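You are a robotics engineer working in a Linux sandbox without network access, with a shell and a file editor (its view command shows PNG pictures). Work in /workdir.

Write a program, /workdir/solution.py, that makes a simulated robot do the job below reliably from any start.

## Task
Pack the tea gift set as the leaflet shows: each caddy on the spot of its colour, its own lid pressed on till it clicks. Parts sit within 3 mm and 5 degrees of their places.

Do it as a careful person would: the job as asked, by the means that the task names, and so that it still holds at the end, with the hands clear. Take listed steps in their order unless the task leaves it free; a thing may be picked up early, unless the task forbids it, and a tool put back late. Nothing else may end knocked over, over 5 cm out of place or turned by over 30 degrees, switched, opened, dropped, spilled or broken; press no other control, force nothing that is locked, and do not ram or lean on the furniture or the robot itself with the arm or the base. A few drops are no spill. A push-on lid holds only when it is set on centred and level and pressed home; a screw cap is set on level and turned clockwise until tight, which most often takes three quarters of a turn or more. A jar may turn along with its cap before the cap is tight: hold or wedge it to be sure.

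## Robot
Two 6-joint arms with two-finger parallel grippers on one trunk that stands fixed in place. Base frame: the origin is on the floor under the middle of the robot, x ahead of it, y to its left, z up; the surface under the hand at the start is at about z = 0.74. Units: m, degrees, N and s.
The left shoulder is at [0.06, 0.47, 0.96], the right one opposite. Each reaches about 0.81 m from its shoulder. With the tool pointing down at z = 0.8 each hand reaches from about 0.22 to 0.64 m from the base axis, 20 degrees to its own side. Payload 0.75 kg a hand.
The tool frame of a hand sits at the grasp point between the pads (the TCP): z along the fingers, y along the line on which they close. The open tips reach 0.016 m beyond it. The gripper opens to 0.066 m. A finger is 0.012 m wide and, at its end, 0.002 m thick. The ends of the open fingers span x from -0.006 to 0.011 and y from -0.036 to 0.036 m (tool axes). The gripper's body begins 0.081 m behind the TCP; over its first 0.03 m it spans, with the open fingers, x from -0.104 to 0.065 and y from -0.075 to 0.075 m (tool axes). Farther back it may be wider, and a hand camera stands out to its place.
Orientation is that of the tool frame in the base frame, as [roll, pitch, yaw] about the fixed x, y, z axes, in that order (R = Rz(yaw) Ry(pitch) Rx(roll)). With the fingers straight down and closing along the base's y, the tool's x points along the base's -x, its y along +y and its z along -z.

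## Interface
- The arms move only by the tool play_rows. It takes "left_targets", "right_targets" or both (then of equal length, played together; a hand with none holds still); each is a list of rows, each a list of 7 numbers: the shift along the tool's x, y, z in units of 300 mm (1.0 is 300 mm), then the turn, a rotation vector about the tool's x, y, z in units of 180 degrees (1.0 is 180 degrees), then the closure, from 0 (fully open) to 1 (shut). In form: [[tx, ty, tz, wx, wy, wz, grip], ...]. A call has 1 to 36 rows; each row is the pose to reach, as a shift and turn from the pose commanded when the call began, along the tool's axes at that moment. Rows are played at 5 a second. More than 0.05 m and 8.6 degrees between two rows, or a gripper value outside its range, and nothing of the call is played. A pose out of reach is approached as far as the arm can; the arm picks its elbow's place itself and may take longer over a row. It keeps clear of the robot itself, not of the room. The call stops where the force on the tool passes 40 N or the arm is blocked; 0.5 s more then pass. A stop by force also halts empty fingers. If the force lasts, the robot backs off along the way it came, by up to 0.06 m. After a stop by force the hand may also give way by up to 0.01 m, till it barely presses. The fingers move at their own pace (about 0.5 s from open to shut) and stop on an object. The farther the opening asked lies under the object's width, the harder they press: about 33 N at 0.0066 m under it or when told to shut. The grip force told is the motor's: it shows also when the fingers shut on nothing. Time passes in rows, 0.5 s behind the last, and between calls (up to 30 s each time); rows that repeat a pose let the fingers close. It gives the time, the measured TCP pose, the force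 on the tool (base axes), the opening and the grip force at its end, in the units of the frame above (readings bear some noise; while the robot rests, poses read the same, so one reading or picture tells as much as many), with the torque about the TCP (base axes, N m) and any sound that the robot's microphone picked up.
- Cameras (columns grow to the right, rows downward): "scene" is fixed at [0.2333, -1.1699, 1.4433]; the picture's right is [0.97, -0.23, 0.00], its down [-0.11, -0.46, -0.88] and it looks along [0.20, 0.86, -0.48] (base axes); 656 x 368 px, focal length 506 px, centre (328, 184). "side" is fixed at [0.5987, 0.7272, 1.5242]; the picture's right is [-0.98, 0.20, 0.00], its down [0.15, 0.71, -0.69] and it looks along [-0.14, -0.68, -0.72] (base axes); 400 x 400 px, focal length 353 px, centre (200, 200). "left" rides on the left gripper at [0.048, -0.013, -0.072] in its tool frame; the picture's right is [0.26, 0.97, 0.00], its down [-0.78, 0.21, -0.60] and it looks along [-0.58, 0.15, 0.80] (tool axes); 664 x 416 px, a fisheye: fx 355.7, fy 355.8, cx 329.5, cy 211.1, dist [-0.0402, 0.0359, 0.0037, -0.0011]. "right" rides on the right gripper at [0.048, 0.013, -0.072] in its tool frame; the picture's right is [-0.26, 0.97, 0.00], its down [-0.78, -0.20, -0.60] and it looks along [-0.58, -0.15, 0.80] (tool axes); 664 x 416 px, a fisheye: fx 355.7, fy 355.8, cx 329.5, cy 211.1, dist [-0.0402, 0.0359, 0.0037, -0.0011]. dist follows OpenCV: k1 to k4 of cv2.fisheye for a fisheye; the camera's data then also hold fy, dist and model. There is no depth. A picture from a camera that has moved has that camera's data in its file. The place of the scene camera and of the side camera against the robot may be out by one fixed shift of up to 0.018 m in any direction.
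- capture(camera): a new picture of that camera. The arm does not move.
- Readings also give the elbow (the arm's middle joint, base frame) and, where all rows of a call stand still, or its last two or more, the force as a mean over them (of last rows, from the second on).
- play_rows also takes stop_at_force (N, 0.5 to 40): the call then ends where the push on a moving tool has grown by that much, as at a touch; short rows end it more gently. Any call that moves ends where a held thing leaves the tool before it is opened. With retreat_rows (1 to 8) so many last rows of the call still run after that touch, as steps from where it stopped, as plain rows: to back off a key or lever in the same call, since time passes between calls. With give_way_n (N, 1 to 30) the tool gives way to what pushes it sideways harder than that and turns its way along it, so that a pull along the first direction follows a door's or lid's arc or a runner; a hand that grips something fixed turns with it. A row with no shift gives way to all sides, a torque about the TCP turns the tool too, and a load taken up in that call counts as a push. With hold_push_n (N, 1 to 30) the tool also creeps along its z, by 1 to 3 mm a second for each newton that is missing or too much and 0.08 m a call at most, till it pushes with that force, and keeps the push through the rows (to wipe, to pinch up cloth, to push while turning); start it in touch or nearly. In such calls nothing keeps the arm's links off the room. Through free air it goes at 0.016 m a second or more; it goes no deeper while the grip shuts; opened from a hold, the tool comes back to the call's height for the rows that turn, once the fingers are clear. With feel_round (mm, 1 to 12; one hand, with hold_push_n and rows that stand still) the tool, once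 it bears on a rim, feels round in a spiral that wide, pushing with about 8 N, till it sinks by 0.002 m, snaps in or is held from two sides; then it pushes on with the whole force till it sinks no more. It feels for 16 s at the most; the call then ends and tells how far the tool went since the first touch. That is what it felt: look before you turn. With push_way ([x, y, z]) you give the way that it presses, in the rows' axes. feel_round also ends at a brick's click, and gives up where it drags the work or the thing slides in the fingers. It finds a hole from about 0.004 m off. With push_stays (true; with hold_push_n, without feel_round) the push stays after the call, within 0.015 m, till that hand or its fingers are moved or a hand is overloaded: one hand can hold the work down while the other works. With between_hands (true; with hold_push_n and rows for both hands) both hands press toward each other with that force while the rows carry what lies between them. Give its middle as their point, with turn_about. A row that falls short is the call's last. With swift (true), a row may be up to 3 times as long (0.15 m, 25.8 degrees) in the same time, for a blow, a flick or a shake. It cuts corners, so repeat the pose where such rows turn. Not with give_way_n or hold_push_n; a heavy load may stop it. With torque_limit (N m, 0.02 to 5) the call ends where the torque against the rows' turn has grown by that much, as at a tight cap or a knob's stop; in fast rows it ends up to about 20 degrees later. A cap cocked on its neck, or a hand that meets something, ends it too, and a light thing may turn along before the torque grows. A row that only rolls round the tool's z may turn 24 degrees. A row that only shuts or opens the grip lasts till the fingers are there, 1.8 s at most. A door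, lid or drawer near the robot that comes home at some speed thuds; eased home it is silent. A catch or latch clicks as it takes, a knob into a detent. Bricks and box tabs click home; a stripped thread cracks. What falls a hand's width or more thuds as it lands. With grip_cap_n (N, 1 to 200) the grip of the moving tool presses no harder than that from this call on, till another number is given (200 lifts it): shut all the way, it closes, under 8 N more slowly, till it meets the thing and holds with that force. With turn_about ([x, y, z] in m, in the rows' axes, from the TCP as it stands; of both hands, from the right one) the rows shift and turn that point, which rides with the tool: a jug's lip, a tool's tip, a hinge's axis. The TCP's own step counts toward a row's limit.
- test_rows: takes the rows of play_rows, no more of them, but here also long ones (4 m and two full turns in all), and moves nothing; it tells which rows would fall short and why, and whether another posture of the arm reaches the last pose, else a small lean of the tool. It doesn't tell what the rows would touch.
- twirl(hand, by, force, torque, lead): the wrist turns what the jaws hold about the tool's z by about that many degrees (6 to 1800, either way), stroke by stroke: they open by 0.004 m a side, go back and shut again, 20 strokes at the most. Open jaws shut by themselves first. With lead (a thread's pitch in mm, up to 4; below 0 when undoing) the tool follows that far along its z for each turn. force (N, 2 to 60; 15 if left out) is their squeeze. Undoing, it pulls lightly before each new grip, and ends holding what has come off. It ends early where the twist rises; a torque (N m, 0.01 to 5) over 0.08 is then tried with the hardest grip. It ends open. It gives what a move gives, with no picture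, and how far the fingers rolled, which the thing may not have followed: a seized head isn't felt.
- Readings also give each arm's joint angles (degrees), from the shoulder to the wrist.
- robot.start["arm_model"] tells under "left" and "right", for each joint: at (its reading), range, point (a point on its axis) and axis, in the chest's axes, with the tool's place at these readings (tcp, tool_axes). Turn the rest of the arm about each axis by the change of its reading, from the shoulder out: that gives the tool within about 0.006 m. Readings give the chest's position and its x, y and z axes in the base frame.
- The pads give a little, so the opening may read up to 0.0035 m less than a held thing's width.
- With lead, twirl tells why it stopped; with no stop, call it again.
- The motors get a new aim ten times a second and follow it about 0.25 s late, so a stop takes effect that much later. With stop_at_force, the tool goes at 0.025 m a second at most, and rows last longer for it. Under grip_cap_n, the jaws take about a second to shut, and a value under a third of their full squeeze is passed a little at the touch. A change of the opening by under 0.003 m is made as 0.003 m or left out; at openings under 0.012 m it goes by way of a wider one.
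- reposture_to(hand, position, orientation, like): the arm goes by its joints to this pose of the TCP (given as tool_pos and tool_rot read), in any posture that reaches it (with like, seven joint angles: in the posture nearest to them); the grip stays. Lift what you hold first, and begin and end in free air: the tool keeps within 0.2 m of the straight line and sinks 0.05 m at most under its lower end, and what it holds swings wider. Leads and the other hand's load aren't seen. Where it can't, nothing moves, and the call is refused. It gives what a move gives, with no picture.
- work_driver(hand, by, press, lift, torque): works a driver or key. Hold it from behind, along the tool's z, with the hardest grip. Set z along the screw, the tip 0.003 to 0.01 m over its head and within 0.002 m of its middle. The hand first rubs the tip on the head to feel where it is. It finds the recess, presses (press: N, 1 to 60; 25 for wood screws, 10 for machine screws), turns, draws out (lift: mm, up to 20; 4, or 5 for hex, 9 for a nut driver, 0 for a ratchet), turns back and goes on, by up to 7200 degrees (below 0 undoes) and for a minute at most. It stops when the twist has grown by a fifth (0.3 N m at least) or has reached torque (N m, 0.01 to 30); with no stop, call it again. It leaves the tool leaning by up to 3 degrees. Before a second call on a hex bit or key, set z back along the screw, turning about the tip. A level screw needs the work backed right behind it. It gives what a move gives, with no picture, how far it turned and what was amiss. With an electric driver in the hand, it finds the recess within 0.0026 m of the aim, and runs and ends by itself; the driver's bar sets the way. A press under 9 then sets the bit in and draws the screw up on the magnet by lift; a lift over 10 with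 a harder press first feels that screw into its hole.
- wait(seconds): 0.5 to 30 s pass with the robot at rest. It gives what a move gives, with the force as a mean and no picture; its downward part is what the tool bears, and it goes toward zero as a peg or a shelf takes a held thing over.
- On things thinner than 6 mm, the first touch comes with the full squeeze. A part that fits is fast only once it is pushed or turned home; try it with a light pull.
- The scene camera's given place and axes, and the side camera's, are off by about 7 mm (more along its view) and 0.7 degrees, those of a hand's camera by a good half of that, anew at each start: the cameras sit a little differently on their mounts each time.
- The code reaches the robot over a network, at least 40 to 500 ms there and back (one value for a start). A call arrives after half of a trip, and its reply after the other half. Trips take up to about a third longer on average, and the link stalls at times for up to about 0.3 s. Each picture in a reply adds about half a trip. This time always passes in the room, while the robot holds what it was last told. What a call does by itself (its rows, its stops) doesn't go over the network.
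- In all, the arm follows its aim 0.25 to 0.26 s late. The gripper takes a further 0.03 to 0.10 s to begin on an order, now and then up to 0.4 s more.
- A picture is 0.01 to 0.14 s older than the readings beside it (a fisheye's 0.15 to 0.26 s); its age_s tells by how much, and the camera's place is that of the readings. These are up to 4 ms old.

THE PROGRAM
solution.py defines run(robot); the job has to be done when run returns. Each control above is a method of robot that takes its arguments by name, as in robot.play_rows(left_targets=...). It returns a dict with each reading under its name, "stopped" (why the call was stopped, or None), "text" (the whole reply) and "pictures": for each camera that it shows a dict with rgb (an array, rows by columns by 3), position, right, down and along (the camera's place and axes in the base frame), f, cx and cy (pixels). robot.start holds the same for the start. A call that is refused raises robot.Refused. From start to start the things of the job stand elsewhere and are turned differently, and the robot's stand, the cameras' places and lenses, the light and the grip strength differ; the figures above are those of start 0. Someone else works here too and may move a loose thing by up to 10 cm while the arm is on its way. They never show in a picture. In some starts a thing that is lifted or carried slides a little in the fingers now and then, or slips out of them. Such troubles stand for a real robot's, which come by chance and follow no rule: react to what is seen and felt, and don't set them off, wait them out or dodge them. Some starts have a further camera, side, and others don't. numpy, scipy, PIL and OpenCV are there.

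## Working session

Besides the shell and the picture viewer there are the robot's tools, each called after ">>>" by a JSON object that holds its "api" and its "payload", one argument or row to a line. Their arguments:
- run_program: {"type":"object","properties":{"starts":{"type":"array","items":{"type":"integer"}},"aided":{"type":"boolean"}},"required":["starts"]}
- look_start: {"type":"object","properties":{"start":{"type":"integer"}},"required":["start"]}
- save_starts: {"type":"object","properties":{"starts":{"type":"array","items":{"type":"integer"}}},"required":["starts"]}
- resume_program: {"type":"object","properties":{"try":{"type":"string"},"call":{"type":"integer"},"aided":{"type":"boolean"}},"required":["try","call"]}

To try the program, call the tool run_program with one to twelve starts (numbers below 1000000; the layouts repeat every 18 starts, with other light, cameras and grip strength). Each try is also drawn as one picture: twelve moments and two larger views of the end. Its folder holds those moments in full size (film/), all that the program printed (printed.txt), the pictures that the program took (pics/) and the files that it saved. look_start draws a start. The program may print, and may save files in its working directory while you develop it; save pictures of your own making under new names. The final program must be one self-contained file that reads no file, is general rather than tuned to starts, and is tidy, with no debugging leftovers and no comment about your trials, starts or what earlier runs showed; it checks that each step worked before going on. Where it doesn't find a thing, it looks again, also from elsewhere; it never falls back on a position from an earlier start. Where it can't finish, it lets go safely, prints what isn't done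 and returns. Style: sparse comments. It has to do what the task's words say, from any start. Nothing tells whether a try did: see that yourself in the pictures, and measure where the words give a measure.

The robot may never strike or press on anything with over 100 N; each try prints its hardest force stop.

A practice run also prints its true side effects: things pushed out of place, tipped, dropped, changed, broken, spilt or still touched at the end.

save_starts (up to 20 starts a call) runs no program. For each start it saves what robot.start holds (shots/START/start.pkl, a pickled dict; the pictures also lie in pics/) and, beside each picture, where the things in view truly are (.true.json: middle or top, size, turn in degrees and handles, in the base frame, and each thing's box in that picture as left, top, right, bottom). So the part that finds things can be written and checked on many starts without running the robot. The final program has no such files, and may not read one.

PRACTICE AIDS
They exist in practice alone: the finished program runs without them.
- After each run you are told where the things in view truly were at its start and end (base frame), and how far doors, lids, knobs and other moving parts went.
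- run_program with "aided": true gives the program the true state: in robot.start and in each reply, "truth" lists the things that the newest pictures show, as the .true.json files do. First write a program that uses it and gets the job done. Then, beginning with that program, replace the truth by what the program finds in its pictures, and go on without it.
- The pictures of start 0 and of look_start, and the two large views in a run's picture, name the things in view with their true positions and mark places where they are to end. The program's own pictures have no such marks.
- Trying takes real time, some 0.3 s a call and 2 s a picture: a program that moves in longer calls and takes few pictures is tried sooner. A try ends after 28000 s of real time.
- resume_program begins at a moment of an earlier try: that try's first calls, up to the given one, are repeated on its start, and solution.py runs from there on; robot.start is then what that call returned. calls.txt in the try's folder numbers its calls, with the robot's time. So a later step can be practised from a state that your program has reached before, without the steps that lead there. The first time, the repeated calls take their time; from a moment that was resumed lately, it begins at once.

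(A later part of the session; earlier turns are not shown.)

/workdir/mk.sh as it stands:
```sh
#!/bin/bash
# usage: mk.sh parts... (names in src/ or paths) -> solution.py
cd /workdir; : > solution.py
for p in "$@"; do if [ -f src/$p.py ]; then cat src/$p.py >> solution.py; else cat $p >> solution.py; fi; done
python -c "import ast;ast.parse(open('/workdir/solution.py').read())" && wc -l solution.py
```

```bash
cd /workdir && ls && wc -l src/*.py && cat mkall.sh && ls exp bak runs | head -150
```

```text
anch.pkl
ba.py
bak
cal0.py
cal2.pkl
close.pkl
cmds.py
dev.py
dims.pkl
ed.py
exp
mk.sh
mkall.sh
mod.py
mod2.py
mont.py
moves.pkl
old_vision.py
pic.py
pics
plant.py
replay.py
rp.py
runs
shots
snaps.py
solution.py
src
st.sh
start0
sv.py
t1.py
t10.py
t11.py
t12.py
t13.py
t14.py
t15.py
t16.py
t17.py
t18.py
t19.py
t2.py
t20.py
t21.py
t22.py
t23.py
t24.py
t25.py
t26.py
t27.py
t28.py
t29.py
t3.py
t30.py
t31.py
t32.py
t33.py
t34.py
t35.py
t36.py
t37.py
t38.py
t39.py
t4.py
t40.py
t41.py
t42.py
t43.py
t44.py
t45.py
t46.py
t47.py
t48.py
t49.py
t5.py
t50.py
t6.py
t7.py
t8.py
t9.py
tones.pkl
tr.py
v
   103 src/a_geom.py
   154 src/b_shape.py
   245 src/c_vision.py
   129 src/d_models.py
   268 src/e_arm.py
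   191 src/f_world.py
   176 src/g_search.py
   325 src/h_plan.py
   218 src/i_skills.py
   168 src/j_job.py
   333 src/k_hands.py
   182 src/old_vision.py
    28 src/p0_palette.py
  2520 total
#!/bin/bash
cd /workdir; ./mk.sh a_geom p0_palette b_shape c_vision d_models e_arm f_world g_search h_plan i_skills k_hands j_job "$@"
bak:
src_a
src_b
src_c
src_d
src_e
src_f
src_g

exp:
base.py
e1.py
e2.py
e20.py
e3.py
e4.py
e5.py
e6.py
e7.py
e8.py
log.py
only.py
survey_only.py

runs:
002_start0
003_start0
003_start1
003_start17
003_start7
004_start0
004_start2
005_start0
006_start0
007_start0
008_start19
008_start21
009_start18
009_start19
009_start20
009_start22
009_start23
009_start24
009_start25
009_start26
009_start27
010_start1
011_start36
011_start54
011_start72
012_start36
013_start108
013_start36
013_start72
013_start90
014_start28
014_start29
014_start30
014_start31
014_start32
014_start33
015_start28
015_start33
016_start28
017_start28
018_start28
019_start28
019_start33
019_start36
020_start37
020_start43
020_start45
021_start38
021_start39
021_start40
021_start41
021_start42
021_start44
021_start47
021_start48
021_start49
021_start52
021_start53
021_start63
022_start55
022_start57
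022_start58
022_start59
022_start60
022_start61
022_start66
022_start68
022_start70
022_start71
023_start208
023_start209
023_start210
023_start211
023_start212
023_start213
023_start214
023_start215
023_start217
023_start219
```

```bash
cd /workdir && cat src/a_geom.py src/p0_palette.py src/b_shape.py src/d_models.py
```

```text
"""Packs the tea gift set: dividers, caddies, lids, cups, cover."""
import collections
import contextlib
import copy
import itertools
import math

import cv2
import numpy as np
from scipy.spatial.transform import Rotation

MM = 0.001
DEG = math.pi / 180
TABLE_Z = 0.740
MAT_Z = 0.749
UP = np.array([0.0, 0.0, 1.0])


# ---------------------------------------------------------------- geometry

def rot(vector):
    return cv2.Rodrigues(np.array(vector, float))[0]


def rot_x(degrees):
    return rot([degrees * DEG, 0, 0])


def rot_y(degrees):
    return rot([0, degrees * DEG, 0])


def rot_z(degrees):
    return rot([0, 0, degrees * DEG])


def rotvec(R):
    return Rotation.from_matrix(R).as_rotvec()


def pose(position=(0, 0, 0), R=None):
    T = np.eye(4)
    T[:3, 3] = position
    if R is not None:
        T[:3, :3] = R
    return T


def inv(T):
    return pose(-T[:3, :3].T @ T[:3, 3], T[:3, :3].T)


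def apply(T, points):
    return np.asarray(points, float) @ T[:3, :3].T + T[:3, 3]


def shifted(T, shift):
    return pose(T[:3, 3] + shift, T[:3, :3])


def nudged(T, step):
    """T after a shift and a turn about its own origin, both in the parent's axes."""
    return pose(T[:3, 3] + step[:3], rot(step[3:]) @ T[:3, :3])


def gap(A, B):
    """The step that nudges B onto A."""
    return np.concatenate([A[:3, 3] - B[:3, 3], rotvec(A[:3, :3] @ B[:3, :3].T)])


def unit(v):
    v = np.asarray(v, float)
    return v / np.maximum(np.linalg.norm(v, axis=-1, keepdims=True), 1e-12)


def norm(v):
    return float(np.linalg.norm(v))


def angle(a, b):
    return math.acos(np.clip(unit(a) @ unit(b), -1, 1)) / DEG


def heading(v):
    return math.atan2(v[1], v[0]) / DEG


def swing(a, b):
    """The smallest rotation that takes direction a to direction b."""
    axis = np.cross(a, b)
    if norm(axis) < 1e-9:
        axis = np.cross(a, [0.6, 0.8, 0.1])
    return rot(unit(axis) * angle(a, b) * DEG)


def spread(x, y, z, roll, pitch, yaw):
    """A pose covariance from deviations in millimetres and degrees."""
    return np.diag(np.square([x * MM, y * MM, z * MM, roll * DEG, pitch * DEG, yaw * DEG]))


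def carrying(lever):
    """Turns a small step of a body into that of a point which it carries at the lever's end."""
    return np.block([[np.eye(3), np.cross(np.eye(3), lever).T], [np.zeros((3, 3)), np.eye(3)]])


# Usual colour of each surface, and how far its three tones may stray.
PALETTE = {
    "any": (90, 90, 90, 9.0, 9.0, 9.0),
    "hidden": (30, 30, 30, 9.0, 9.0, 9.0),
    "finger": (28, 27, 25, 0.35, 0.08, 0.11),
    "mat": (101, 104, 102, 0.28, 0.06, 0.07),
    "table": (127, 95, 58, 0.30, 0.08, 0.16),
    "holder": (79, 65, 47, 0.38, 0.08, 0.10),
    "cream": (170, 158, 133, 0.32, 0.06, 0.08),
    "gold": (114, 86, 37, 0.35, 0.08, 0.17),
    "red": (77, 28, 27, 0.45, 0.23, 0.14),
    "green": (35, 72, 46, 0.30, 0.19, 0.11),
    "blue": (33, 56, 98, 0.30, 0.16, 0.21),
    "orange": (152, 78, 34, 0.28, 0.10, 0.23),
    "black": (29, 28, 29, 0.35, 0.07, 0.09),
    "label": (125, 118, 100, 0.30, 0.09, 0.11),
    "tin": (90, 86, 79, 0.38, 0.10, 0.16),
    "lining": (45, 45, 42, 0.50, 0.10, 0.14),
    "tea": (34, 39, 24, 0.35, 0.08, 0.14),
    "china": (124, 126, 122, 0.30, 0.05, 0.08),
    "rim": (166, 168, 169, 0.25, 0.05, 0.07),
    "bowl": (80, 83, 80, 0.32, 0.05, 0.07),
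    "stripe": (64, 74, 96, 0.35, 0.11, 0.19),
}
COLOURS = ("green", "blue", "orange", "black")
MIXTURES = {"spot": COLOURS, "mouth": ("lining", "tea"), **{colour + " side": (colour, "label") for colour in COLOURS}}

# ---------------------------------------------------------------- solid models

DIRECTIONS = np.array([[math.sqrt(1 - z * z) * math.cos(2.4 * k), math.sqrt(1 - z * z) * math.sin(2.4 * k), z]
                       for k, z in enumerate(np.linspace(-0.99, 0.99, 100))])


class Shape:
    """A union of convex prisms and upright cone sections, given in millimetres."""

    def __init__(self):
        self.prisms, self.cones, self.lines, self.circles = [], [], [], []

    def prism(self, near, far, material, cap=None, edges=True):
        """A solid between two matching polygons; cap is the far face's material."""
        near, far = np.array(near, float) * MM, np.array(far, float) * MM
        inside = np.vstack([near, far]).mean(0)
        count = len(near)
        faces = [near, far] + [np.array([near[i - 1], near[i], far[i], far[i - 1]]) for i in range(count)]
        planes = []
        for k, face in enumerate(faces):
            normal = unit(np.cross(face, np.roll(face, -1, 0)).sum(0))
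            normal *= np.sign(normal @ (face.mean(0) - inside))
            planes.append([*normal, normal @ face.mean(0), MATERIAL[cap if k == 1 and cap else material]])
        self.prisms.append((np.array(planes), np.vstack([near, far])))
        if edges:
            for i in range(count):
                self.lines += [(near[i - 1], near[i]), (far[i - 1], far[i]), (near[i], far[i])]
        return self

    def box(self, xs, ys, zs, material, top=None, edges=True):
        outline = [(xs[0], ys[0]), (xs[1], ys[0]), (xs[1], ys[1]), (xs[0], ys[1])]
        return self.prism([(*p, zs[0]) for p in outline], [(*p, zs[1]) for p in outline], material, top, edges)

    def cone(self, zs, radii, material, top=None, bottom=None, at=(0, 0), rims=(0, 1)):
        self.cones.append([*np.multiply([*at, *zs, *radii], MM),
                           *(MATERIAL[m or material] for m in (material, top, bottom))])
        self.circles += [np.multiply([*at, zs[k], radii[k]], MM) for k in rims]
        return self

    def done(self, step):
        width = max([len(p) for p, _ in self.prisms], default=0)
        self.planes = np.array([np.resize(p, (width, 5)) for p, _ in self.prisms])
        self.cones = np.array(self.cones).reshape(-1, 9)
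        self.step = step * MM
        points, tangents = [np.zeros((0, 3))], [np.zeros((0, 3))]
        for a, b in self.lines:
            count = int(norm(b - a) / self.step + 0.3)
            points.append(a + np.outer((np.arange(count) + 0.5) / max(count, 1), b - a))
            tangents.append(np.tile(unit(b - a), (count, 1)))
        for x, y, z, radius in self.circles:
            turn = np.linspace(0, 2 * np.pi, 48, endpoint=False)
            points.append(np.column_stack([x + radius * np.cos(turn), y + radius * np.sin(turn), z + 0 * turn]))
            tangents.append(np.column_stack([-np.sin(turn), np.cos(turn), 0 * turn]))
        self.points, self.tangents = np.vstack(points), np.vstack(tangents)
        corners = [c for _, c in self.prisms]
        for x, y, z0, z1, r0, r1, *_ in self.cones:
            corners.append([[x - max(r0, r1), y - max(r0, r1), z0], [x + max(r0, r1), y + max(r0, r1), z1]])
        corners = np.vstack(corners)
        self.low, self.high = corners.min(0), corners.max(0)
        self.middle, self.radius = (self.low + self.high) / 2, norm(self.high - self.low) / 2
        self.looks = {}
        return self

    def distance(self, points):
        """A lower bound of each point's distance from the solid."""
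        nearest = np.full(len(points), np.inf)
        if len(self.planes):
            nearest = (self.planes[..., :3] @ points.T - self.planes[..., 3:4]).max(1).min(0)
        if len(self.cones):
            x, y, z0, z1, r0, r1 = self.cones.T[:6, :, None]
            px, py, pz = points.T
            radial = np.hypot(px - x, py - y) - r0 - (r1 - r0) * np.clip((pz - z0) / (z1 - z0), 0, 1)
            nearest = np.minimum(nearest, np.maximum(radial, np.maximum(z0 - pz, pz - z1)).min(0))
        return nearest

    def skin(self, step):
        """Points along all of the solid's edges."""
        turn = np.linspace(0, 2 * np.pi, 20, endpoint=False)
        points = [np.column_stack([x + r * np.cos(turn), y + r * np.sin(turn), z + 0 * turn])
                  for x, y, z0, z1, r0, r1, *_ in self.cones for z, r in ((z0, r0), (z1, r1))]
        for _, corners in self.prisms:
            near, far = np.split(corners, 2)
            for a, b in zip([*near, *far, *near], [*np.roll(near, 1, 0), *np.roll(far, 1, 0), *far]):
                points.append(np.linspace(a, b, math.ceil(norm(b - a) / step) + 1))
        points = np.vstack(points)
        return points[np.unique(np.round(points / min(step / 2, 2 * MM)), axis=0, return_index=True)[1]]

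    def look(self, k):
        """Surface points seen from direction k and their materials, small areas favoured."""
        if k not in self.looks:
            grid = np.stack(np.meshgrid(*[np.linspace(-1, 1, 70)] * 2, [0]), -1).reshape(-1, 3)
            eye = self.middle + 0.35 * DIRECTIONS[k]
            rays = unit(self.middle + self.radius * grid @ swing(UP, DIRECTIONS[k]).T - eye)
            depth, material = self.cast(eye, rays)
            hit = np.flatnonzero(np.isfinite(depth) & (material > MATERIAL["hidden"]))
            hit = hit[np.argsort(material[hit], kind="stable")]
            share = np.cumsum(np.bincount(material[hit])[material[hit]] ** -0.5)
            hit = hit[np.searchsorted(share, (np.arange(48) + 0.5) / 48 * share[-1])]
            self.looks[k] = eye + depth[hit, None] * rays[hit], material[hit]
        return self.looks[k]

    def outline(self, eye):
        """Edge samples with tangents, including the cones' silhouettes as seen from eye."""
        points, tangents = [self.points], [self.tangents]
        for x, y, z0, z1, r0, r1, *_ in self.cones:
            count = int((z1 - z0) / self.step + 0.5)
            reach = math.hypot(eye[0] - x, eye[1] - y)
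            radius = r0 + (r1 - r0) * (eye[2] - z0) / (z1 - z0)
            if count == 0 or reach <= abs(radius):
                continue
            for sign in (-1, 1):
                turn = math.atan2(eye[1] - y, eye[0] - x) + sign * math.acos(radius / reach)
                a, b = (np.array([x + r * math.cos(turn), y + r * math.sin(turn), z]) for r, z in ((r0, z0), (r1, z1)))
                points.append(a + np.outer((np.arange(count) + 0.5) / count, b - a))
                tangents.append(np.tile(unit(b - a), (count, 1)))
        return np.vstack(points), np.vstack(tangents)

    def cast(self, eye, rays):
        """Distance to the first hit along each ray, and the material there."""
        depth, material = np.full(len(rays), np.inf), np.zeros(len(rays), int)
        rays = np.where(np.abs(rays) < 1e-9, 1e-9, rays)
        a, b = (self.low - eye) / rays, (self.high - eye) / rays
        near = np.flatnonzero(np.maximum(np.minimum(a, b).max(1), 0) <= np.maximum(a, b).min(1))
        if len(near) == 0:
            return depth, material
        rays, hits, kinds = rays[near], [], []
        with np.errstate(divide="ignore", invalid="ignore"):
            if len(self.planes):
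                slope = np.einsum("mkj,nj->kmn", self.planes[..., :3], rays, optimize=True)
                reach = (self.planes[..., 3] - self.planes[..., :3] @ eye).T[..., None] / slope
                enter = np.where(slope < 0, reach, -np.inf)
                first, leave = enter.max(0), np.where(slope > 0, reach, np.inf).min(0)
                hits.append(np.where((first <= leave) & (first > 0), first, np.inf))
                kinds.append(np.take_along_axis(self.planes[..., 4], enter.argmax(0), 1))
            if len(self.cones):
                x, y, z0, z1, r0, r1, side, top, bottom = self.cones.T[..., None]
                ex, ey, slope = eye[0] - x, eye[1] - y, (r1 - r0) / (z1 - z0)
                radius = r0 + slope * (eye[2] - z0)
                dx, dy, dz = rays.T
                qa = dx * dx + dy * dy - (slope * dz) ** 2
                qb = ex * dx + ey * dy - radius * slope * dz
                t = (-qb - np.sqrt(qb * qb - qa * (ex * ex + ey * ey - radius * radius))) / qa
                z = eye[2] + t * dz
                hits.append(np.where((t > 0) & (z >= z0) & (z <= z1), t, np.inf))
                kinds.append(side + 0 * dz)
                for level, radius, kind in ((z1, r1, top), (z0, r0, bottom)):
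                    t = (level - eye[2]) / dz
                    hits.append(np.where((t > 0) & (np.hypot(ex + t * dx, ey + t * dy) <= radius), t, np.inf))
                    kinds.append(kind + 0 * dz)
        hits, kinds = np.vstack(hits), np.vstack(kinds)
        first, each = hits.argmin(0), np.arange(len(near))
        depth[near], material[near] = hits[first, each], kinds[first, each]
        return depth, material

# ---------------------------------------------------------------- the parts of the set

PITCH = 66
FLOOR = 8
ROW = 33


class Kind:
    """What a thing is: its family and colour, its shape in its own frame and its weight in newtons."""

    def __init__(self, family, shape, weight=0.0, colour=""):
        self.family, self.shape, self.weight, self.colour = family, shape, weight, colour
        self.name = f"{colour} {family}".strip()
        self.round = family in ("caddy", "lid", "cup")
        self.height = shape.high[2]


def finger_shape(sign):
    shape = Shape().prism([(-1.2, 0, 16.75), (8.8, 0, 16.75), (8.8, sign * 1.65, 16.75), (-1.2, sign * 1.65, 16.75)],
                          [(-15.8, sign * 4, -25), (17.3, sign * 4, -25), (17.3, sign * 19.5, -25),
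                           (-15.8, sign * 19.5, -25)], "finger")
    near = [(-16.8, 3.5, -24), (17.8, 3.5, -24), (17.8, 20, -24), (-16.8, 20, -24)]
    far = [(-24, 3.5, -75), (31, 3.5, -75), (31, 25, -75), (-24, 25, -75)]
    shape.prism(np.multiply(near, [1, sign, 1]), np.multiply(far, [1, sign, 1]), "hidden", edges=False)
    knuckle = [(20, -39), (26, -44), (30.5, -51), (31.5, -57), (28, -64), (20, -64)]
    return shape.prism([(x, sign * 3.5, z) for x, z in knuckle], [(x, sign * 25, z) for x, z in knuckle],
                       "hidden", edges=False).done(2)


def palm_shape():
    shape = Shape().box((-30, 30), (-75, 75), (-115, -78), "hidden").box((-32, 32), (-32, 32), (-230, -115), "hidden")
    camera = [(56, -66), (68, -82), (52, -94), (40, -78)]
    shape.prism([(x, -26, z) for x, z in camera], [(x, 26, z) for x, z in camera], "hidden")
    return shape.box((-104, -45), (-26, 26), (-160, -105), "hidden").done(12)


def tray_shape(colours):
    shape = Shape().box((-75.8, 75.8), (-141.9, 141.9), (0, 7.9), "red")
    shape.box((-66.2, 66.2), (-132.2, 132.2), (7.9, FLOOR), "cream")
    profile = [(66.2, 132.2, 7.9), (70.2, 136.3, 7.9), (70.2, 136.3, 36.6), (67.6, 133.7, 39.6), (66.2, 132.2, 39.6)]
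    for s in (-1, 1):
        shape.prism([(s * x, -y, z) for x, y, z in profile], [(s * x, y, z) for x, y, z in profile], "gold")
        shape.prism([(-x, s * y, z) for x, y, z in profile], [(x, s * y, z) for x, y, z in profile], "gold")
        shape.box((-5.5, 5.5), (s * 127.7, s * 132.2), (FLOOR, 39.6), "hidden", edges=False)
        for y in (-PITCH, 0, PITCH):
            shape.box((s * 61.7, s * 66.2), (y - 5.5, y + 5.5), (FLOOR, 39.6), "hidden", edges=False)
    for k, colour in enumerate(colours):
        shape.cone((FLOOR, FLOOR + 0.05), (22.5, 22.5), colour, at=(ROW, (1.5 - k) * PITCH), rims=(1,))
    return shape.done(6)


def divider_shape(length, notches, from_top):
    def plate(outline):
        shape.prism([(x, -1.5, z) for x, z in outline], [(x, 1.5, z) for x, z in outline], "red")

    shape, cuts = Shape(), [-length / 2, *(n + d for n in notches for d in (-2, 2)), length / 2]
    for a, b in zip(cuts[::2], cuts[1::2]):
        sides = []
        for x, inward in ((a, 1), (b, -1)):
            if x in (cuts[0], cuts[-1]):
                side = [(2.2, 0), (0, 3), (0, 31.7)]
            else:
                side = [(0, 0), (0, 26), (1.8, 31.7)] if from_top else [(1.8, 0), (0, 5.7), (0, 31.7)]
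            sides += [(x + inward * back, z) for back, z in side[::inward]]
        plate(sides)
    for n in notches:
        low, high = (0, 15) if from_top else (16.5, 31.7)
        plate([(n - 2, low), (n + 2, low), (n + 2, high), (n - 2, high)])
    return shape.done(2)


def holder_shape(length):
    xs = (-length / 2, length / 2)
    return Shape().box(xs, (2.7, 10), (0, 12), "holder").box(xs, (-10, -2.7), (0, 12), "holder").done(5)


def caddy_shape(colour, closed):
    shape = Shape().cone((0, 7), (23.8, 23.8), colour, rims=(0,)).cone((7, 38), (23.8, 23.8), colour + " side", rims=())
    if closed:
        return shape.cone((38, 60.5), (23.8, 23.8), colour, rims=(1,)).cone((60.5, 61.4), (23.8, 23.2), colour).done(3)
    shape.cone((38, 47.5), (23.8, 23.8), colour, rims=(1,)).cone((47.5, 55), (22, 22), "tin", rims=(0,))
    return shape.cone((55, 57.2), (22, 20.3), "tin", top="mouth", rims=(1,)).done(3)


def lid_shape(colour):
    return Shape().cone((0, 13), (23.8, 23.8), colour).cone((13, 13.9), (23.8, 23.2), colour, rims=(1,)).done(3)


def cup_shape():
    shape = Shape().cone((0, 3), (15.9, 16.5), "china").cone((3, 13.1), (16.5, 23.1), "china", rims=(1,))
    shape.cone((13.1, 37.4), (23.1, 24.4), "china", rims=(1,)).cone((37.4, 40.5), (24.4, 24.6), "stripe", rims=(1,))
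    shape.cone((40.5, 46.8), (24.6, 25), "china", top="rim", rims=(1,))
    return shape.cone((46.8, 46.85), (22, 22), "bowl", rims=(1,)).done(3)


def cover_shape():
    shape = Shape().box((-140.1, 140.1), (-74.1, 74.1), (0, 69), "red")
    for s in (-1, 1):
        shape.box((-127.3, 127.3), (s * 12, s * 61.2), (69, 69.05), "any")
    turn = (np.arange(8) + 0.5) * np.pi / 4
    u, v = 6.2 * np.cos(turn), 6.2 * np.sin(turn)
    rings = [np.column_stack([x + u * math.cos(tilt * DEG), v, z + u * math.sin(tilt * DEG)])
             for x, z, tilt in ((44.3, 69, 0), (44.3, 85.5, 0), (40, 96, 45), (29.5, 100.3, 90))]
    rings += [ring * [-1, 1, 1] for ring in rings[::-1]]
    for near, far in zip(rings, rings[1:]):
        shape.prism(near, far, "gold")
    return shape.done(6)


FINGERS = {sign: finger_shape(sign) for sign in (-1, 1)}
PALM = palm_shape()
FOREARM = Shape().cone((-50, 340), (50, 50), "hidden").done(12)
TABLE = Kind("table", Shape().box((-205, 500), (-580, 1200), (-39, -9), "table", edges=False).done(12))
LEAFLET = Kind("leaflet", Shape().prism([(205, -330, -9), (480, -330, -9), (480, -330, 450), (350, -330, 450)],
                                        [(205, 170, -9), (480, 170, -9), (480, 170, 450), (350, 170, 450)],
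                                        "any", edges=False).done(12))
PLATFORM = Kind("platform", Shape().box((-200, 175), (-700, 700), (500, 840), "any", edges=False).done(12))
UNSEEN = Kind("unseen", Shape().box((250, 900), (-800, 800), (700, 860), "any", edges=False).done(12))
MAT = Kind("mat", Shape().box((-180, 180), (-450, 450), (-9, 0), "table", "mat").done(12))
TRAY = Kind("tray", tray_shape(["spot"] * 4))
LONG = Kind("long divider", divider_shape(263, (-PITCH, 0, PITCH), True), 0.2)
SHORT = Kind("short divider", divider_shape(130.6, (0,), False), 0.1)
HOLDERS = {LONG: Kind("holder", holder_shape(160)), SHORT: Kind("holder", holder_shape(80))}
CADDIES = {colour: Kind("caddy", caddy_shape(colour, False), 0.6, colour) for colour in COLOURS}
CLOSED = {colour: Kind("caddy", caddy_shape(colour, True), 0.7, colour) for colour in COLOURS}
LIDS = {colour: Kind("lid", lid_shape(colour), 0.1, colour) for colour in COLOURS}
CUP = Kind("cup", cup_shape(), 0.5)
COVER = Kind("cover", cover_shape(), 1.5)
```

```bash
cd /workdir && cat src/c_vision.py src/f_world.py
```

```text
# ---------------------------------------------------------------- pictures and model fitting

def tones(rgb):
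    """Log brightness and two log colour ratios."""
    v = np.log(np.maximum(rgb, 0) + 10.0)
    return np.stack([v.mean(-1), v[..., 0] - v[..., 1], v[..., 2] - (v[..., 0] + v[..., 1]) / 2], -1)


DARK = 36
MATERIAL = {name: k for k, name in enumerate([*PALETTE, *MIXTURES])}
SHADES = np.array([np.resize([MATERIAL[n] for n in MIXTURES.get(name, [name])], 4) for name in MATERIAL])
USUAL = np.array([p[:3] for p in PALETTE.values()], float)
TONE = tones(USUAL)
TONE_WIDTH = np.array([p[3:] for p in PALETTE.values()], float)


def misfit(tone, material, shaded=False):
    off = (tone[..., None, :] - TONE[SHADES[material]]) / TONE_WIDTH[SHADES[material]]
    if shaded:
        off[..., 0] = np.maximum(off[..., 0], -1.5)
    return np.square(off).sum(-1).min(-1)


class Frame:
    """A pose within a parent frame, perhaps with a solid shape."""

    def __init__(self, T, parent=None, shape=None):
        self.T, self.parent, self.shape = T, parent, shape

    @property
    def world(self):
        return self.T if self.parent is None else self.parent.world @ self.T

    def within(self, other):
        return self is other or (self.parent is not None and self.parent.within(other))


class View:
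    """One fisheye picture, the frame of the camera that took it, and the fingers in front of it."""

    def __init__(self, picture, frame, fingers, gain):
        self.frame, self.fingers = frame, fingers
        self.focal = np.array([picture["f"], picture.get("fy", picture["f"])])
        self.centre = np.array([picture["cx"], picture["cy"]]) - 0.5
        self.dist = np.asarray(picture.get("dist", np.zeros(4)), float)
        light = cv2.GaussianBlur(np.square(picture["rgb"], dtype=np.float32), (0, 0), 0.6)
        self.image = np.uint16(128 * np.sqrt(light))
        self.size, self.gain = np.array(light.shape[1::-1]), gain

    def moved(self, hand):
        """The same camera and fingers with the hand at another pose."""
        view, hand = copy.copy(self), Frame(hand)
        view.frame = Frame(self.frame.T, hand)
        view.fingers = [Frame(finger.T, hand, finger.shape) for finger in self.fingers]
        return view

    def grid(self, step):
        return np.stack(np.meshgrid(*(np.arange(step / 2 - 0.5, n, step) for n in self.size)), -1)

    def weigh(self, scene=()):
        """Rates each pixel for each material against the bare ground and against what the scene would show there."""
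        tone = np.float32(tones(cv2.resize(self.image, self.size // 2, interpolation=cv2.INTER_AREA) * self.gain / 128))
        off = [np.square((tone - np.float32(usual)) / np.float32(width)).sum(-1) for usual, width in zip(TONE, TONE_WIDTH)]
        likeness = [np.exp(np.minimum.reduce([off[k] for k in shades]) / -12) for shades in SHADES]
        known = np.maximum(likeness[MATERIAL["mat"]], likeness[MATERIAL["table"]]).clip(0.2)
        depth, material = self.render(scene)
        for k in np.unique(material[material > MATERIAL["hidden"]]):
            known = np.maximum(known, likeness[int(k)] * cv2.dilate(np.uint8(material == k), np.ones((5, 5))))
        self.evidence = np.int8([100 * cv2.dilate(layer - known, np.ones((2, 2))) for layer in likeness])
        self.depth = cv2.erode(depth, np.ones((3, 3)))

    def render(self, scene):
        """Coarse pictures of the scene's depth and materials."""
        grid = self.grid(6)
        layers = self.cast(self.rays(grid.reshape(-1, 2)), scene)[:2]
        return [cv2.resize(np.float32(layer).reshape(grid.shape[:2]).clip(0, 99), self.size // 2,
                           interpolation=cv2.INTER_NEAREST_EXACT) for layer in layers]

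    def mask(self, body):
        """Leaves what a body covers out of searches."""
        self.depth[self.render([body])[0] < 1] = 0

    def shows(self, body):
        centre = apply(body.world, body.shape.middle)
        off = math.asin(min(1.0, body.shape.radius / norm(centre - self.eye))) / DEG
        return off > 60 or angle(centre - self.eye, self.frame.world[:3, 2]) < 62 + off

    def _bent(self, theta):
        return theta * np.polyval([*self.dist[::-1], 1], theta * theta)

    def project(self, points):
        T = self.frame.world
        local = (points - T[:3, 3]) @ T[:3, :3]
        off = np.maximum(np.hypot(local[..., 0], local[..., 1]), 1e-9)
        theta = np.minimum(np.arctan2(off, local[..., 2]), 1.4)
        return local[..., :2] * (self._bent(theta) / off)[..., None] * self.focal + self.centre

    def rays(self, pixels):
        flat = (pixels - self.centre) / self.focal
        bent = np.maximum(np.hypot(flat[..., 0], flat[..., 1]), 1e-9)
        table = np.linspace(0, 1.4, 400)
        theta = np.interp(bent, self._bent(table), table)
        local = np.concatenate([flat * (np.sin(theta) / bent)[..., None], np.cos(theta)[..., None]], -1)
        return local @ self.frame.world[:3, :3].T

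    @property
    def eye(self):
        return self.frame.world[:3, 3]

    def inside(self, pixels, margin=2):
        return np.all((pixels >= margin) & (pixels <= self.size - 1 - margin), -1)

    def sample(self, pixels):
        flat = pixels.reshape(-1, 2).astype(np.float32)
        padded = np.vstack([flat, np.zeros((512 - len(flat) % 512, 2), np.float32)]).reshape(-1, 512, 2)
        values = cv2.remap(self.image, padded, None, cv2.INTER_LINEAR, borderMode=cv2.BORDER_REPLICATE)
        return values.reshape(-1, 3)[:len(flat)].reshape(*pixels.shape[:-1], 3) * self.gain / 128

    def cast(self, rays, scene):
        """Depth, material and index of the body that each ray meets first."""
        depth = np.full(len(rays), np.inf)
        material, owner = np.zeros(len(rays), int), np.full(len(rays), -1)
        for k, body in enumerate([*scene, *self.fingers]):
            T = body.world
            d, m = body.shape.cast((self.eye - T[:3, 3]) @ T[:3, :3], rays @ T[:3, :3])
            nearer = d < depth
            depth[nearer], material[nearer], owner[nearer] = d[nearer], m[nearer], k
        return depth, material, owner


class Edges:
    """The colour edges of one body that a view should show, and where they were found."""

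    def __init__(self, view, body, scene, reach):
        self.view, self.body, self.reach = view, body, reach
        T = body.world
        points, tangents = body.shape.outline(apply(inv(T), view.eye))
        world = apply(T, points)
        pixels = view.project(world)
        keep = np.flatnonzero(view.inside(pixels, 5))
        distance = np.linalg.norm(world[keep] - view.eye, axis=1)
        keep = keep[view.cast(unit(world[keep] - view.eye), scene)[0] > distance - 1.5 * MM]
        along = view.project(world[keep] + MM * tangents[keep] @ T[:3, :3].T) - pixels[keep]
        normals = unit(along)[:, ::-1] * [1, -1]
        probes = pixels[keep, None] + np.array([-2.6, -0.7, 0.7, 2.6])[:, None] * normals[:, None]
        sides, owners = (a.reshape(-1, 4) for a in view.cast(view.rays(probes.reshape(-1, 2)), scene)[1:])
        own = owners == [*scene, *view.fingers].index(body)
        clean = (sides[:, 0] == sides[:, 1]) & (sides[:, 2] == sides[:, 3]) & (sides[:, 1] != sides[:, 2])
        clean &= ((sides != MATERIAL["hidden"]) & (own | (sides != MATERIAL["finger"]))).all(1)
        clean &= own.any(1) & (np.linalg.norm(along, axis=1) > 0.15)
        cells = np.column_stack([np.round(pixels[keep] / 4), sides[:, 1:3].min(1), sides[:, 1:3].max(1)])[clean]
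        chosen = np.flatnonzero(clean)[np.unique(cells, axis=0, return_index=True)[1]]
        self.points, self.pixels = points[keep][chosen], pixels[keep][chosen]
        self.normals, self.sides, self.own = normals[chosen], sides[chosen, 1:3], own[chosen, 1:3]
        self._search(int(reach))

    def _search(self, reach):
        steps = np.arange(-reach - 3, reach + 4, dtype=float)
        line = self.pixels[:, None] + steps[:, None] * self.normals[:, None]
        across = self.normals[:, None, ::-1] * [1.3, -1.3]
        rgb = sum(self.view.sample(line + k * across) for k in (-1, 0, 1)) / 3
        tone = tones(rgb)
        before, after = (tone[:, :-6] + tone[:, 1:-5]) / 2, (tone[:, 6:] + tone[:, 5:-1]) / 2
        first, second = self.sides[:, :1], self.sides[:, 1:]
        fits, crossed = (misfit(before, first), misfit(after, second)), (misfit(before, second), misfit(after, first))
        # What lies behind a body may be in deep shade, so long as it differs from the body.
        cost = sum(np.where(self.own[:, k, None] | (crossed[k] < fits[1 - k] + 6), fits[k],
                            misfit(side, self.sides[:, k, None], True)) for k, side in enumerate((before, after)))
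        swapped = sum(crossed)
        slope = np.linalg.norm(np.square(rgb[:, 2:]) - np.square(rgb[:, :-2]), axis=2)
        low, mid, high = slope[:, 1:-3], slope[:, 2:-2], slope[:, 3:-1]
        contrast = np.linalg.norm((after - before) * [1, 1.5, 1.5], axis=2)
        good = (mid >= low) & (mid > high) & (mid > 350) & (contrast > 0.1) & (cost < 22) & (cost < swapped + 1)
        good &= self.view.inside(line[:, 3:-3], 3)
        score = cost - 8 * np.minimum(contrast, 0.6) + 4 * np.square(steps[3:-3] / reach)
        best = np.where(good, score, np.inf).argmin(1) if len(good) else np.zeros(0, int)
        each = np.arange(len(best))
        low, mid, high = low[each, best], mid[each, best], high[each, best]
        self.offsets = steps[3:-3][best] + 0.5 * (high - low) / np.maximum(2 * mid - low - high, 1e-6)
        self.found = good[each, best]
        self.expected = int(np.sum(self.found | (rgb[:, reach:reach + 7].mean(2).max(1) > DARK)))

    def residuals(self):
        """Pixel residuals, their gradients by the world points, and those points."""
        world = apply(self.body.world, self.points[self.found])
        moved = self.view.project(world + np.vstack([np.zeros(3), 1e-5 * np.eye(3)])[:, None])
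        along = ((moved - self.pixels[self.found]) * self.normals[self.found]).sum(2)
        return along[0] - self.offsets[self.found], (along[1:] - along[0]).T / 1e-5, world

    def matched(self, within=1.5):
        return int((np.abs(self.residuals()[0]) < within).sum())


def fit(views, scene, reaches, free, cov):
    """Moves the free frames, within their joint covariance, till the bodies' edges match the views.

    reaches tells for each body how many pixels off its edges may be at first.
    Returns the edges and the frames' new covariance.
    """
    start, prior = [frame.T for frame in free], np.linalg.inv(cov)
    passes = 2 + max(0, math.ceil(math.log(max(reaches.values(), default=3) / 5, 1.8)))
    edges, info = [], prior
    for level in range(passes):
        edges = [Edges(view, body, scene, max(3, reach / 1.8 ** level))
                 for view in views for body, reach in reaches.items()]
        for share in np.geomspace(1 / 2, 1 / 6, 4):
            info = prior.copy()
            pull = prior @ np.concatenate([gap(T, frame.T) for T, frame in zip(start, free)])
            for edge in (e for e in edges if e.found.any()):
                residual, gradient, world = edge.residuals()
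                J = np.zeros((len(residual), len(pull)))
                for k, frame in enumerate(free):
                    sign = edge.body.within(frame) - edge.view.frame.within(frame)
                    if sign:
                        R = np.eye(3) if frame.parent is None else frame.parent.world[:3, :3]
                        lever = np.cross(world - frame.world[:3, 3], gradient)
                        J[:, 6 * k:6 * k + 6] = sign * np.hstack([gradient @ R, lever @ R])
                width = max(0.6, share * edge.reach)
                weight = 1 / np.square(1 + np.square(residual / (2 * width))) / (0.5 + len(residual) / 60)
                info += (J.T * weight) @ J
                pull -= J.T @ (weight * residual)
            for frame, step in zip(free, np.linalg.solve(info, pull).reshape(-1, 6)):
                frame.T = nudged(frame.T, step)
    return edges, np.linalg.inv(info)


def agreement(views, shape, poses, skip=1):
    """How well the views' colours bear out the shape at each pose, from -1 to 1."""
    R, total, count = poses[:, :3, :3], np.zeros(len(poses)), np.zeros(len(poses))
    middles = R @ shape.middle + poses[:, :3, 3]
    for view in views:
        distance = np.linalg.norm(view.eye - middles, axis=1)
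        seen = np.flatnonzero(view.inside(view.project(middles), -20) & (distance < 0.55))
        nearest = (np.einsum("nij,ni->nj", R[seen], view.eye - middles[seen]) @ DIRECTIONS.T).argmax(1)
        for k in np.unique(nearest):
            group, (points, material) = seen[nearest == k], shape.look(k)
            points = points[::skip] @ R[group].transpose(0, 2, 1) + poses[group, None, :3, 3]
            pixels = view.project(points)
            x, y = np.moveaxis(np.clip(pixels / 2 + 0.25, 0, view.size // 2 - 1).astype(int), -1, 0)
            clear = view.inside(pixels) & (np.linalg.norm(points - view.eye, axis=2) < view.depth[y, x] + 0.015)
            weight = clear * skip * np.minimum(0.33 / distance[group, None], 1) ** 2
            total[group] += (view.evidence[material[::skip], y, x] * weight).sum(1)
            count[group] += weight.sum(1)
    return total / 100 / (count + 16)

# ---------------------------------------------------------------- what is known about the room

ARM_PRIOR = np.diag(np.square([*np.multiply([0.7, 0.5, 0.5, 2.5, 2.5, 2.5], DEG), 9 * MM, 4 * MM, 3 * MM,
                               *[0.25 * DEG] * 3, *[1.0 * MM] * 3, *[0.5 * DEG] * 3]))
ARM_DRIFT = np.diag(np.square([*np.multiply([0.02, 0.02, 0.03, 0.06, 0.06, 0.06], DEG), *[0.12 * MM] * 3, *[0] * 9]))


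class Thing(Frame):
    def __init__(self, kind, T, parent=None):
        super().__init__(T, parent, kind.shape)
        self.kind, self.origin, self.packed, self.lost = kind, T, False, False
        self.expected = self.matched = self.doubts = 0

    @property
    def centre(self):
        return apply(self.world, self.shape.middle)

    @property
    def share(self):
        """How much of its outline the last picture bore out."""
        return self.matched / (self.expected + 5)

    def correct(self, step):
        self.T = nudged(self.T, step)


def camera_pose(picture):
    u, _, v = np.linalg.svd(np.column_stack([picture["right"], picture["down"], picture["along"]]))
    return pose(picture["position"], u @ v)


class World:
    """The things and the arms' calibrations, under one covariance that every picture narrows."""

    def __init__(self, robot):
        self.robot, self.things, self.slots, self.cov = robot, [], {}, np.zeros((0, 0))
        self.tray = self.mat = None
        self.surroundings = [Thing(PLATFORM, pose())]
        self.arms = [Arm(robot, "left"), Arm(robot, "right")]
        for arm in self.arms:
            self.reset(arm, ARM_PRIOR)

    def reset(self, owner, cov):
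        if owner not in self.slots:
            self.slots[owner] = slice(len(self.cov), len(self.cov) + len(cov))
            self.cov = np.pad(self.cov, (0, len(cov)))
        slot = self.slots[owner]
        self.cov[slot], self.cov[:, slot] = 0, 0
        self.cov[slot, slot] = cov

    def loosen(self, owner, cov):
        self.cov[self.slots[owner], self.slots[owner]] += cov

    def jolt(self, across):
        """The tray may have been pushed by so many millimetres, and what is packed in it by a little more."""
        G = np.zeros((len(self.cov), 6))
        for thing in self.things:
            if thing is self.tray or thing.packed:
                G[self.slots[thing]] = carrying(thing.T[:3, 3] - self.tray.T[:3, 3])
                self.loosen(thing, thing.kind.round * spread(0.4, 0.4, 0, 0, 0, 0))
        self.cov += G @ spread(across, across, 0, 0, 0, across / 3) @ G.T

    def add(self, kind, T, cov, beside=None):
        """A new thing; one placed beside another shares that one's doubt."""
        thing = Thing(kind, T)
        self.things.append(thing)
        self.reset(thing, 0 * cov)
        if beside:
            self.cov[self.slots[thing]] = self.cov[self.slots[beside]]
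            self.cov[:, self.slots[thing]] = self.cov[:, self.slots[beside]]
        self.loosen(thing, cov)
        return thing

    def all(self, family):
        return [thing for thing in self.things if thing.kind.family == family]

    def standing(self, *but):
        """Everything that is known to be somewhere and isn't in a hand."""
        held = [arm.held for arm in self.arms]
        return [thing for thing in self.surroundings + self.things if not (thing.lost or thing in held or thing in but)]

    def scene(self, view):
        bodies = [thing for thing in self.surroundings + self.things if not thing.lost] + self.other(view.arm).body()
        return [body for body in bodies if view.shows(body)]

    def other(self, arm):
        return self.arms[1 - self.arms.index(arm)]

    def view(self, arm, picture=None):
        """A picture from the hand, with the hand where its calibration puts it."""
        picture = picture or self.robot.capture(camera=arm.side)["pictures"][arm.side]
        arm.refine(camera_pose(picture) @ inv(arm.mount))
        view = View(picture, Frame(arm.camera, arm.hand), arm.fingers(), arm.gain)
        view.arm, view.q = arm, arm.q
        self.balance(view)
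        return view

    def balance(self, view):
        """Scales the picture's colours till the large surfaces show their usual ones."""
        pixels = view.grid(14).reshape(-1, 2)
        seen = view.sample(pixels)
        if self.mat:
            material = view.cast(view.rays(pixels), self.scene(view))[1]
            plain = np.isin(material, [MATERIAL[name] for name in ("mat", "cream", "table")])
            plain &= misfit(tones(seen), material) < 25
        else:
            material, tone = np.full(len(seen), MATERIAL["mat"]), tones(seen)
            plain = (np.abs(tone[:, 1:]).max(1) < 0.2) & (seen.mean(1) > 55) & (view.rays(pixels)[:, 2] < -0.6)
        if plain.sum() > 25:
            view.gain = view.arm.gain = view.gain * np.median(USUAL[material[plain]] / np.maximum(seen[plain], 1), 0)

    def fit_camera(self, view):
        """Places the camera on the hand by the outline of the fingers."""
        fits = []
        for shift in [(0, 0, 0), *itertools.product((-4 * MM, 4 * MM), repeat=3)]:
            view.frame.T = shifted(view.arm.mount, shift)
            edges, _ = fit([view], [], dict.fromkeys(view.fingers, 40), [view.frame], spread(4, 4, 4, 0.35, 0.35, 0.35))
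            fits.append((sum(edge.matched(1) for edge in edges) - norm(shift), view.frame.T))
        view.frame.T = view.arm.camera = max(fits, key=lambda f: f[0])[1]

    def absorb(self, H, before, after, change):
        """Spreads what was learnt about the quantities H over everything that is tied to them."""
        gain = self.cov @ H.T @ np.linalg.inv(before)
        cov = self.cov - gain @ (before - after) @ gain.T
        self.cov = (cov + cov.T) / 2
        for owner, slot in self.slots.items():
            owner.correct(gain[slot] @ change)

    def anchor(self, view, thing, seen):
        """Takes in that the view shows the thing roughly at a given pose."""
        hand, H = view.frame.parent, np.zeros((6, len(self.cov)))
        H[:, self.slots[view.arm]] = -carrying(seen[:3, 3] - hand.T[:3, 3]) @ view.arm.sensitivity(view.q)
        H[:, self.slots[thing]] = np.eye(6)
        self.absorb(H, H @ self.cov @ H.T + spread(4, 4, 4, 1, 1, 1), 0, gap(seen, thing.T))
        hand.T = view.arm.true(view.q)

    def level(self, thing, z):
        """Takes in that the thing stands flat at a height."""
        H = np.zeros((3, len(self.cov)))
        H[:, self.slots[thing]] = np.eye(6)[2:5]
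        change = np.array([z - thing.T[2, 3], *rotvec(swing(thing.T[:3, 2], UP))[:2]])
        self.absorb(H, H @ self.cov @ H.T + spread(0, 0, 0.2, 0.2, 0.2, 0)[2:5, 2:5], 0, change)

    def learn(self, view):
        """Fits the hand and everything known to the view; things that don't match it are left out."""
        arm, hand = view.arm, view.frame.parent
        hand.T = arm.true(view.q)
        scene = self.scene(view)
        self.loosen(arm, ARM_DRIFT)
        for thing in self.things:
            thing.expected = thing.matched = 0
        # A divider is edge-on to the camera of the hand that holds it.
        things = [thing for thing in scene if thing in self.slots and not (thing is arm.held and thing.kind in HOLDERS)]
        while things:
            free = [hand, *things]
            start = [frame.T for frame in free]
            H = np.zeros((6 * len(free), len(self.cov)))
            H[:6, self.slots[arm]] = arm.sensitivity(view.q)
            for k, thing in enumerate(things, 1):
                H[6 * k:6 * k + 6, self.slots[thing]] = np.eye(6)
            before = H @ self.cov @ H.T
            before[:6, :6] += spread(0.15, 0.15, 0.15, 0.03, 0.03, 0.03) + 0.002 * np.diag(np.diag(before)[:6])
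            reaches = {thing: self.doubt(view, thing, before, k) for k, thing in enumerate(things, 1)}
            view.edges, after = fit([view], scene, reaches, free, before)
            for edge in view.edges:
                edge.body.expected, edge.body.matched = edge.expected, edge.matched()
            change = np.concatenate([gap(frame.T, T) for frame, T in zip(free, start)])
            for frame, T in zip(free, start):
                frame.T = T
            good = [thing for thing in things if thing.matched >= 0.3 * thing.expected or not thing.matched]
            if len(good) == len(things):
                self.absorb(H, before, after, change)
                break
            things = good
        hand.T = arm.true(view.q)
        return view

    @staticmethod
    def doubt(view, thing, cov, k):
        """How many pixels off the thing's edges may be."""
        centre, G = thing.centre, np.zeros((6, len(cov)))
        G[:, 6 * k:6 * k + 6] = np.eye(6)
        if thing is not view.arm.held:
            G[:, :6] = -carrying(centre - view.frame.parent.T[:3, 3])
        variance, size = np.diag(G @ cov @ G.T), min(thing.shape.radius, 0.15)
        error = math.sqrt(variance[:3].sum() + variance[3:].sum() * size ** 2 / 2)
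        return float(np.clip(2 * error * view.focal[0] / max(norm(centre - view.eye) - size / 2, 0.09), 4, 40))

    def look(self, arm):
        return self.learn(self.view(arm))
```

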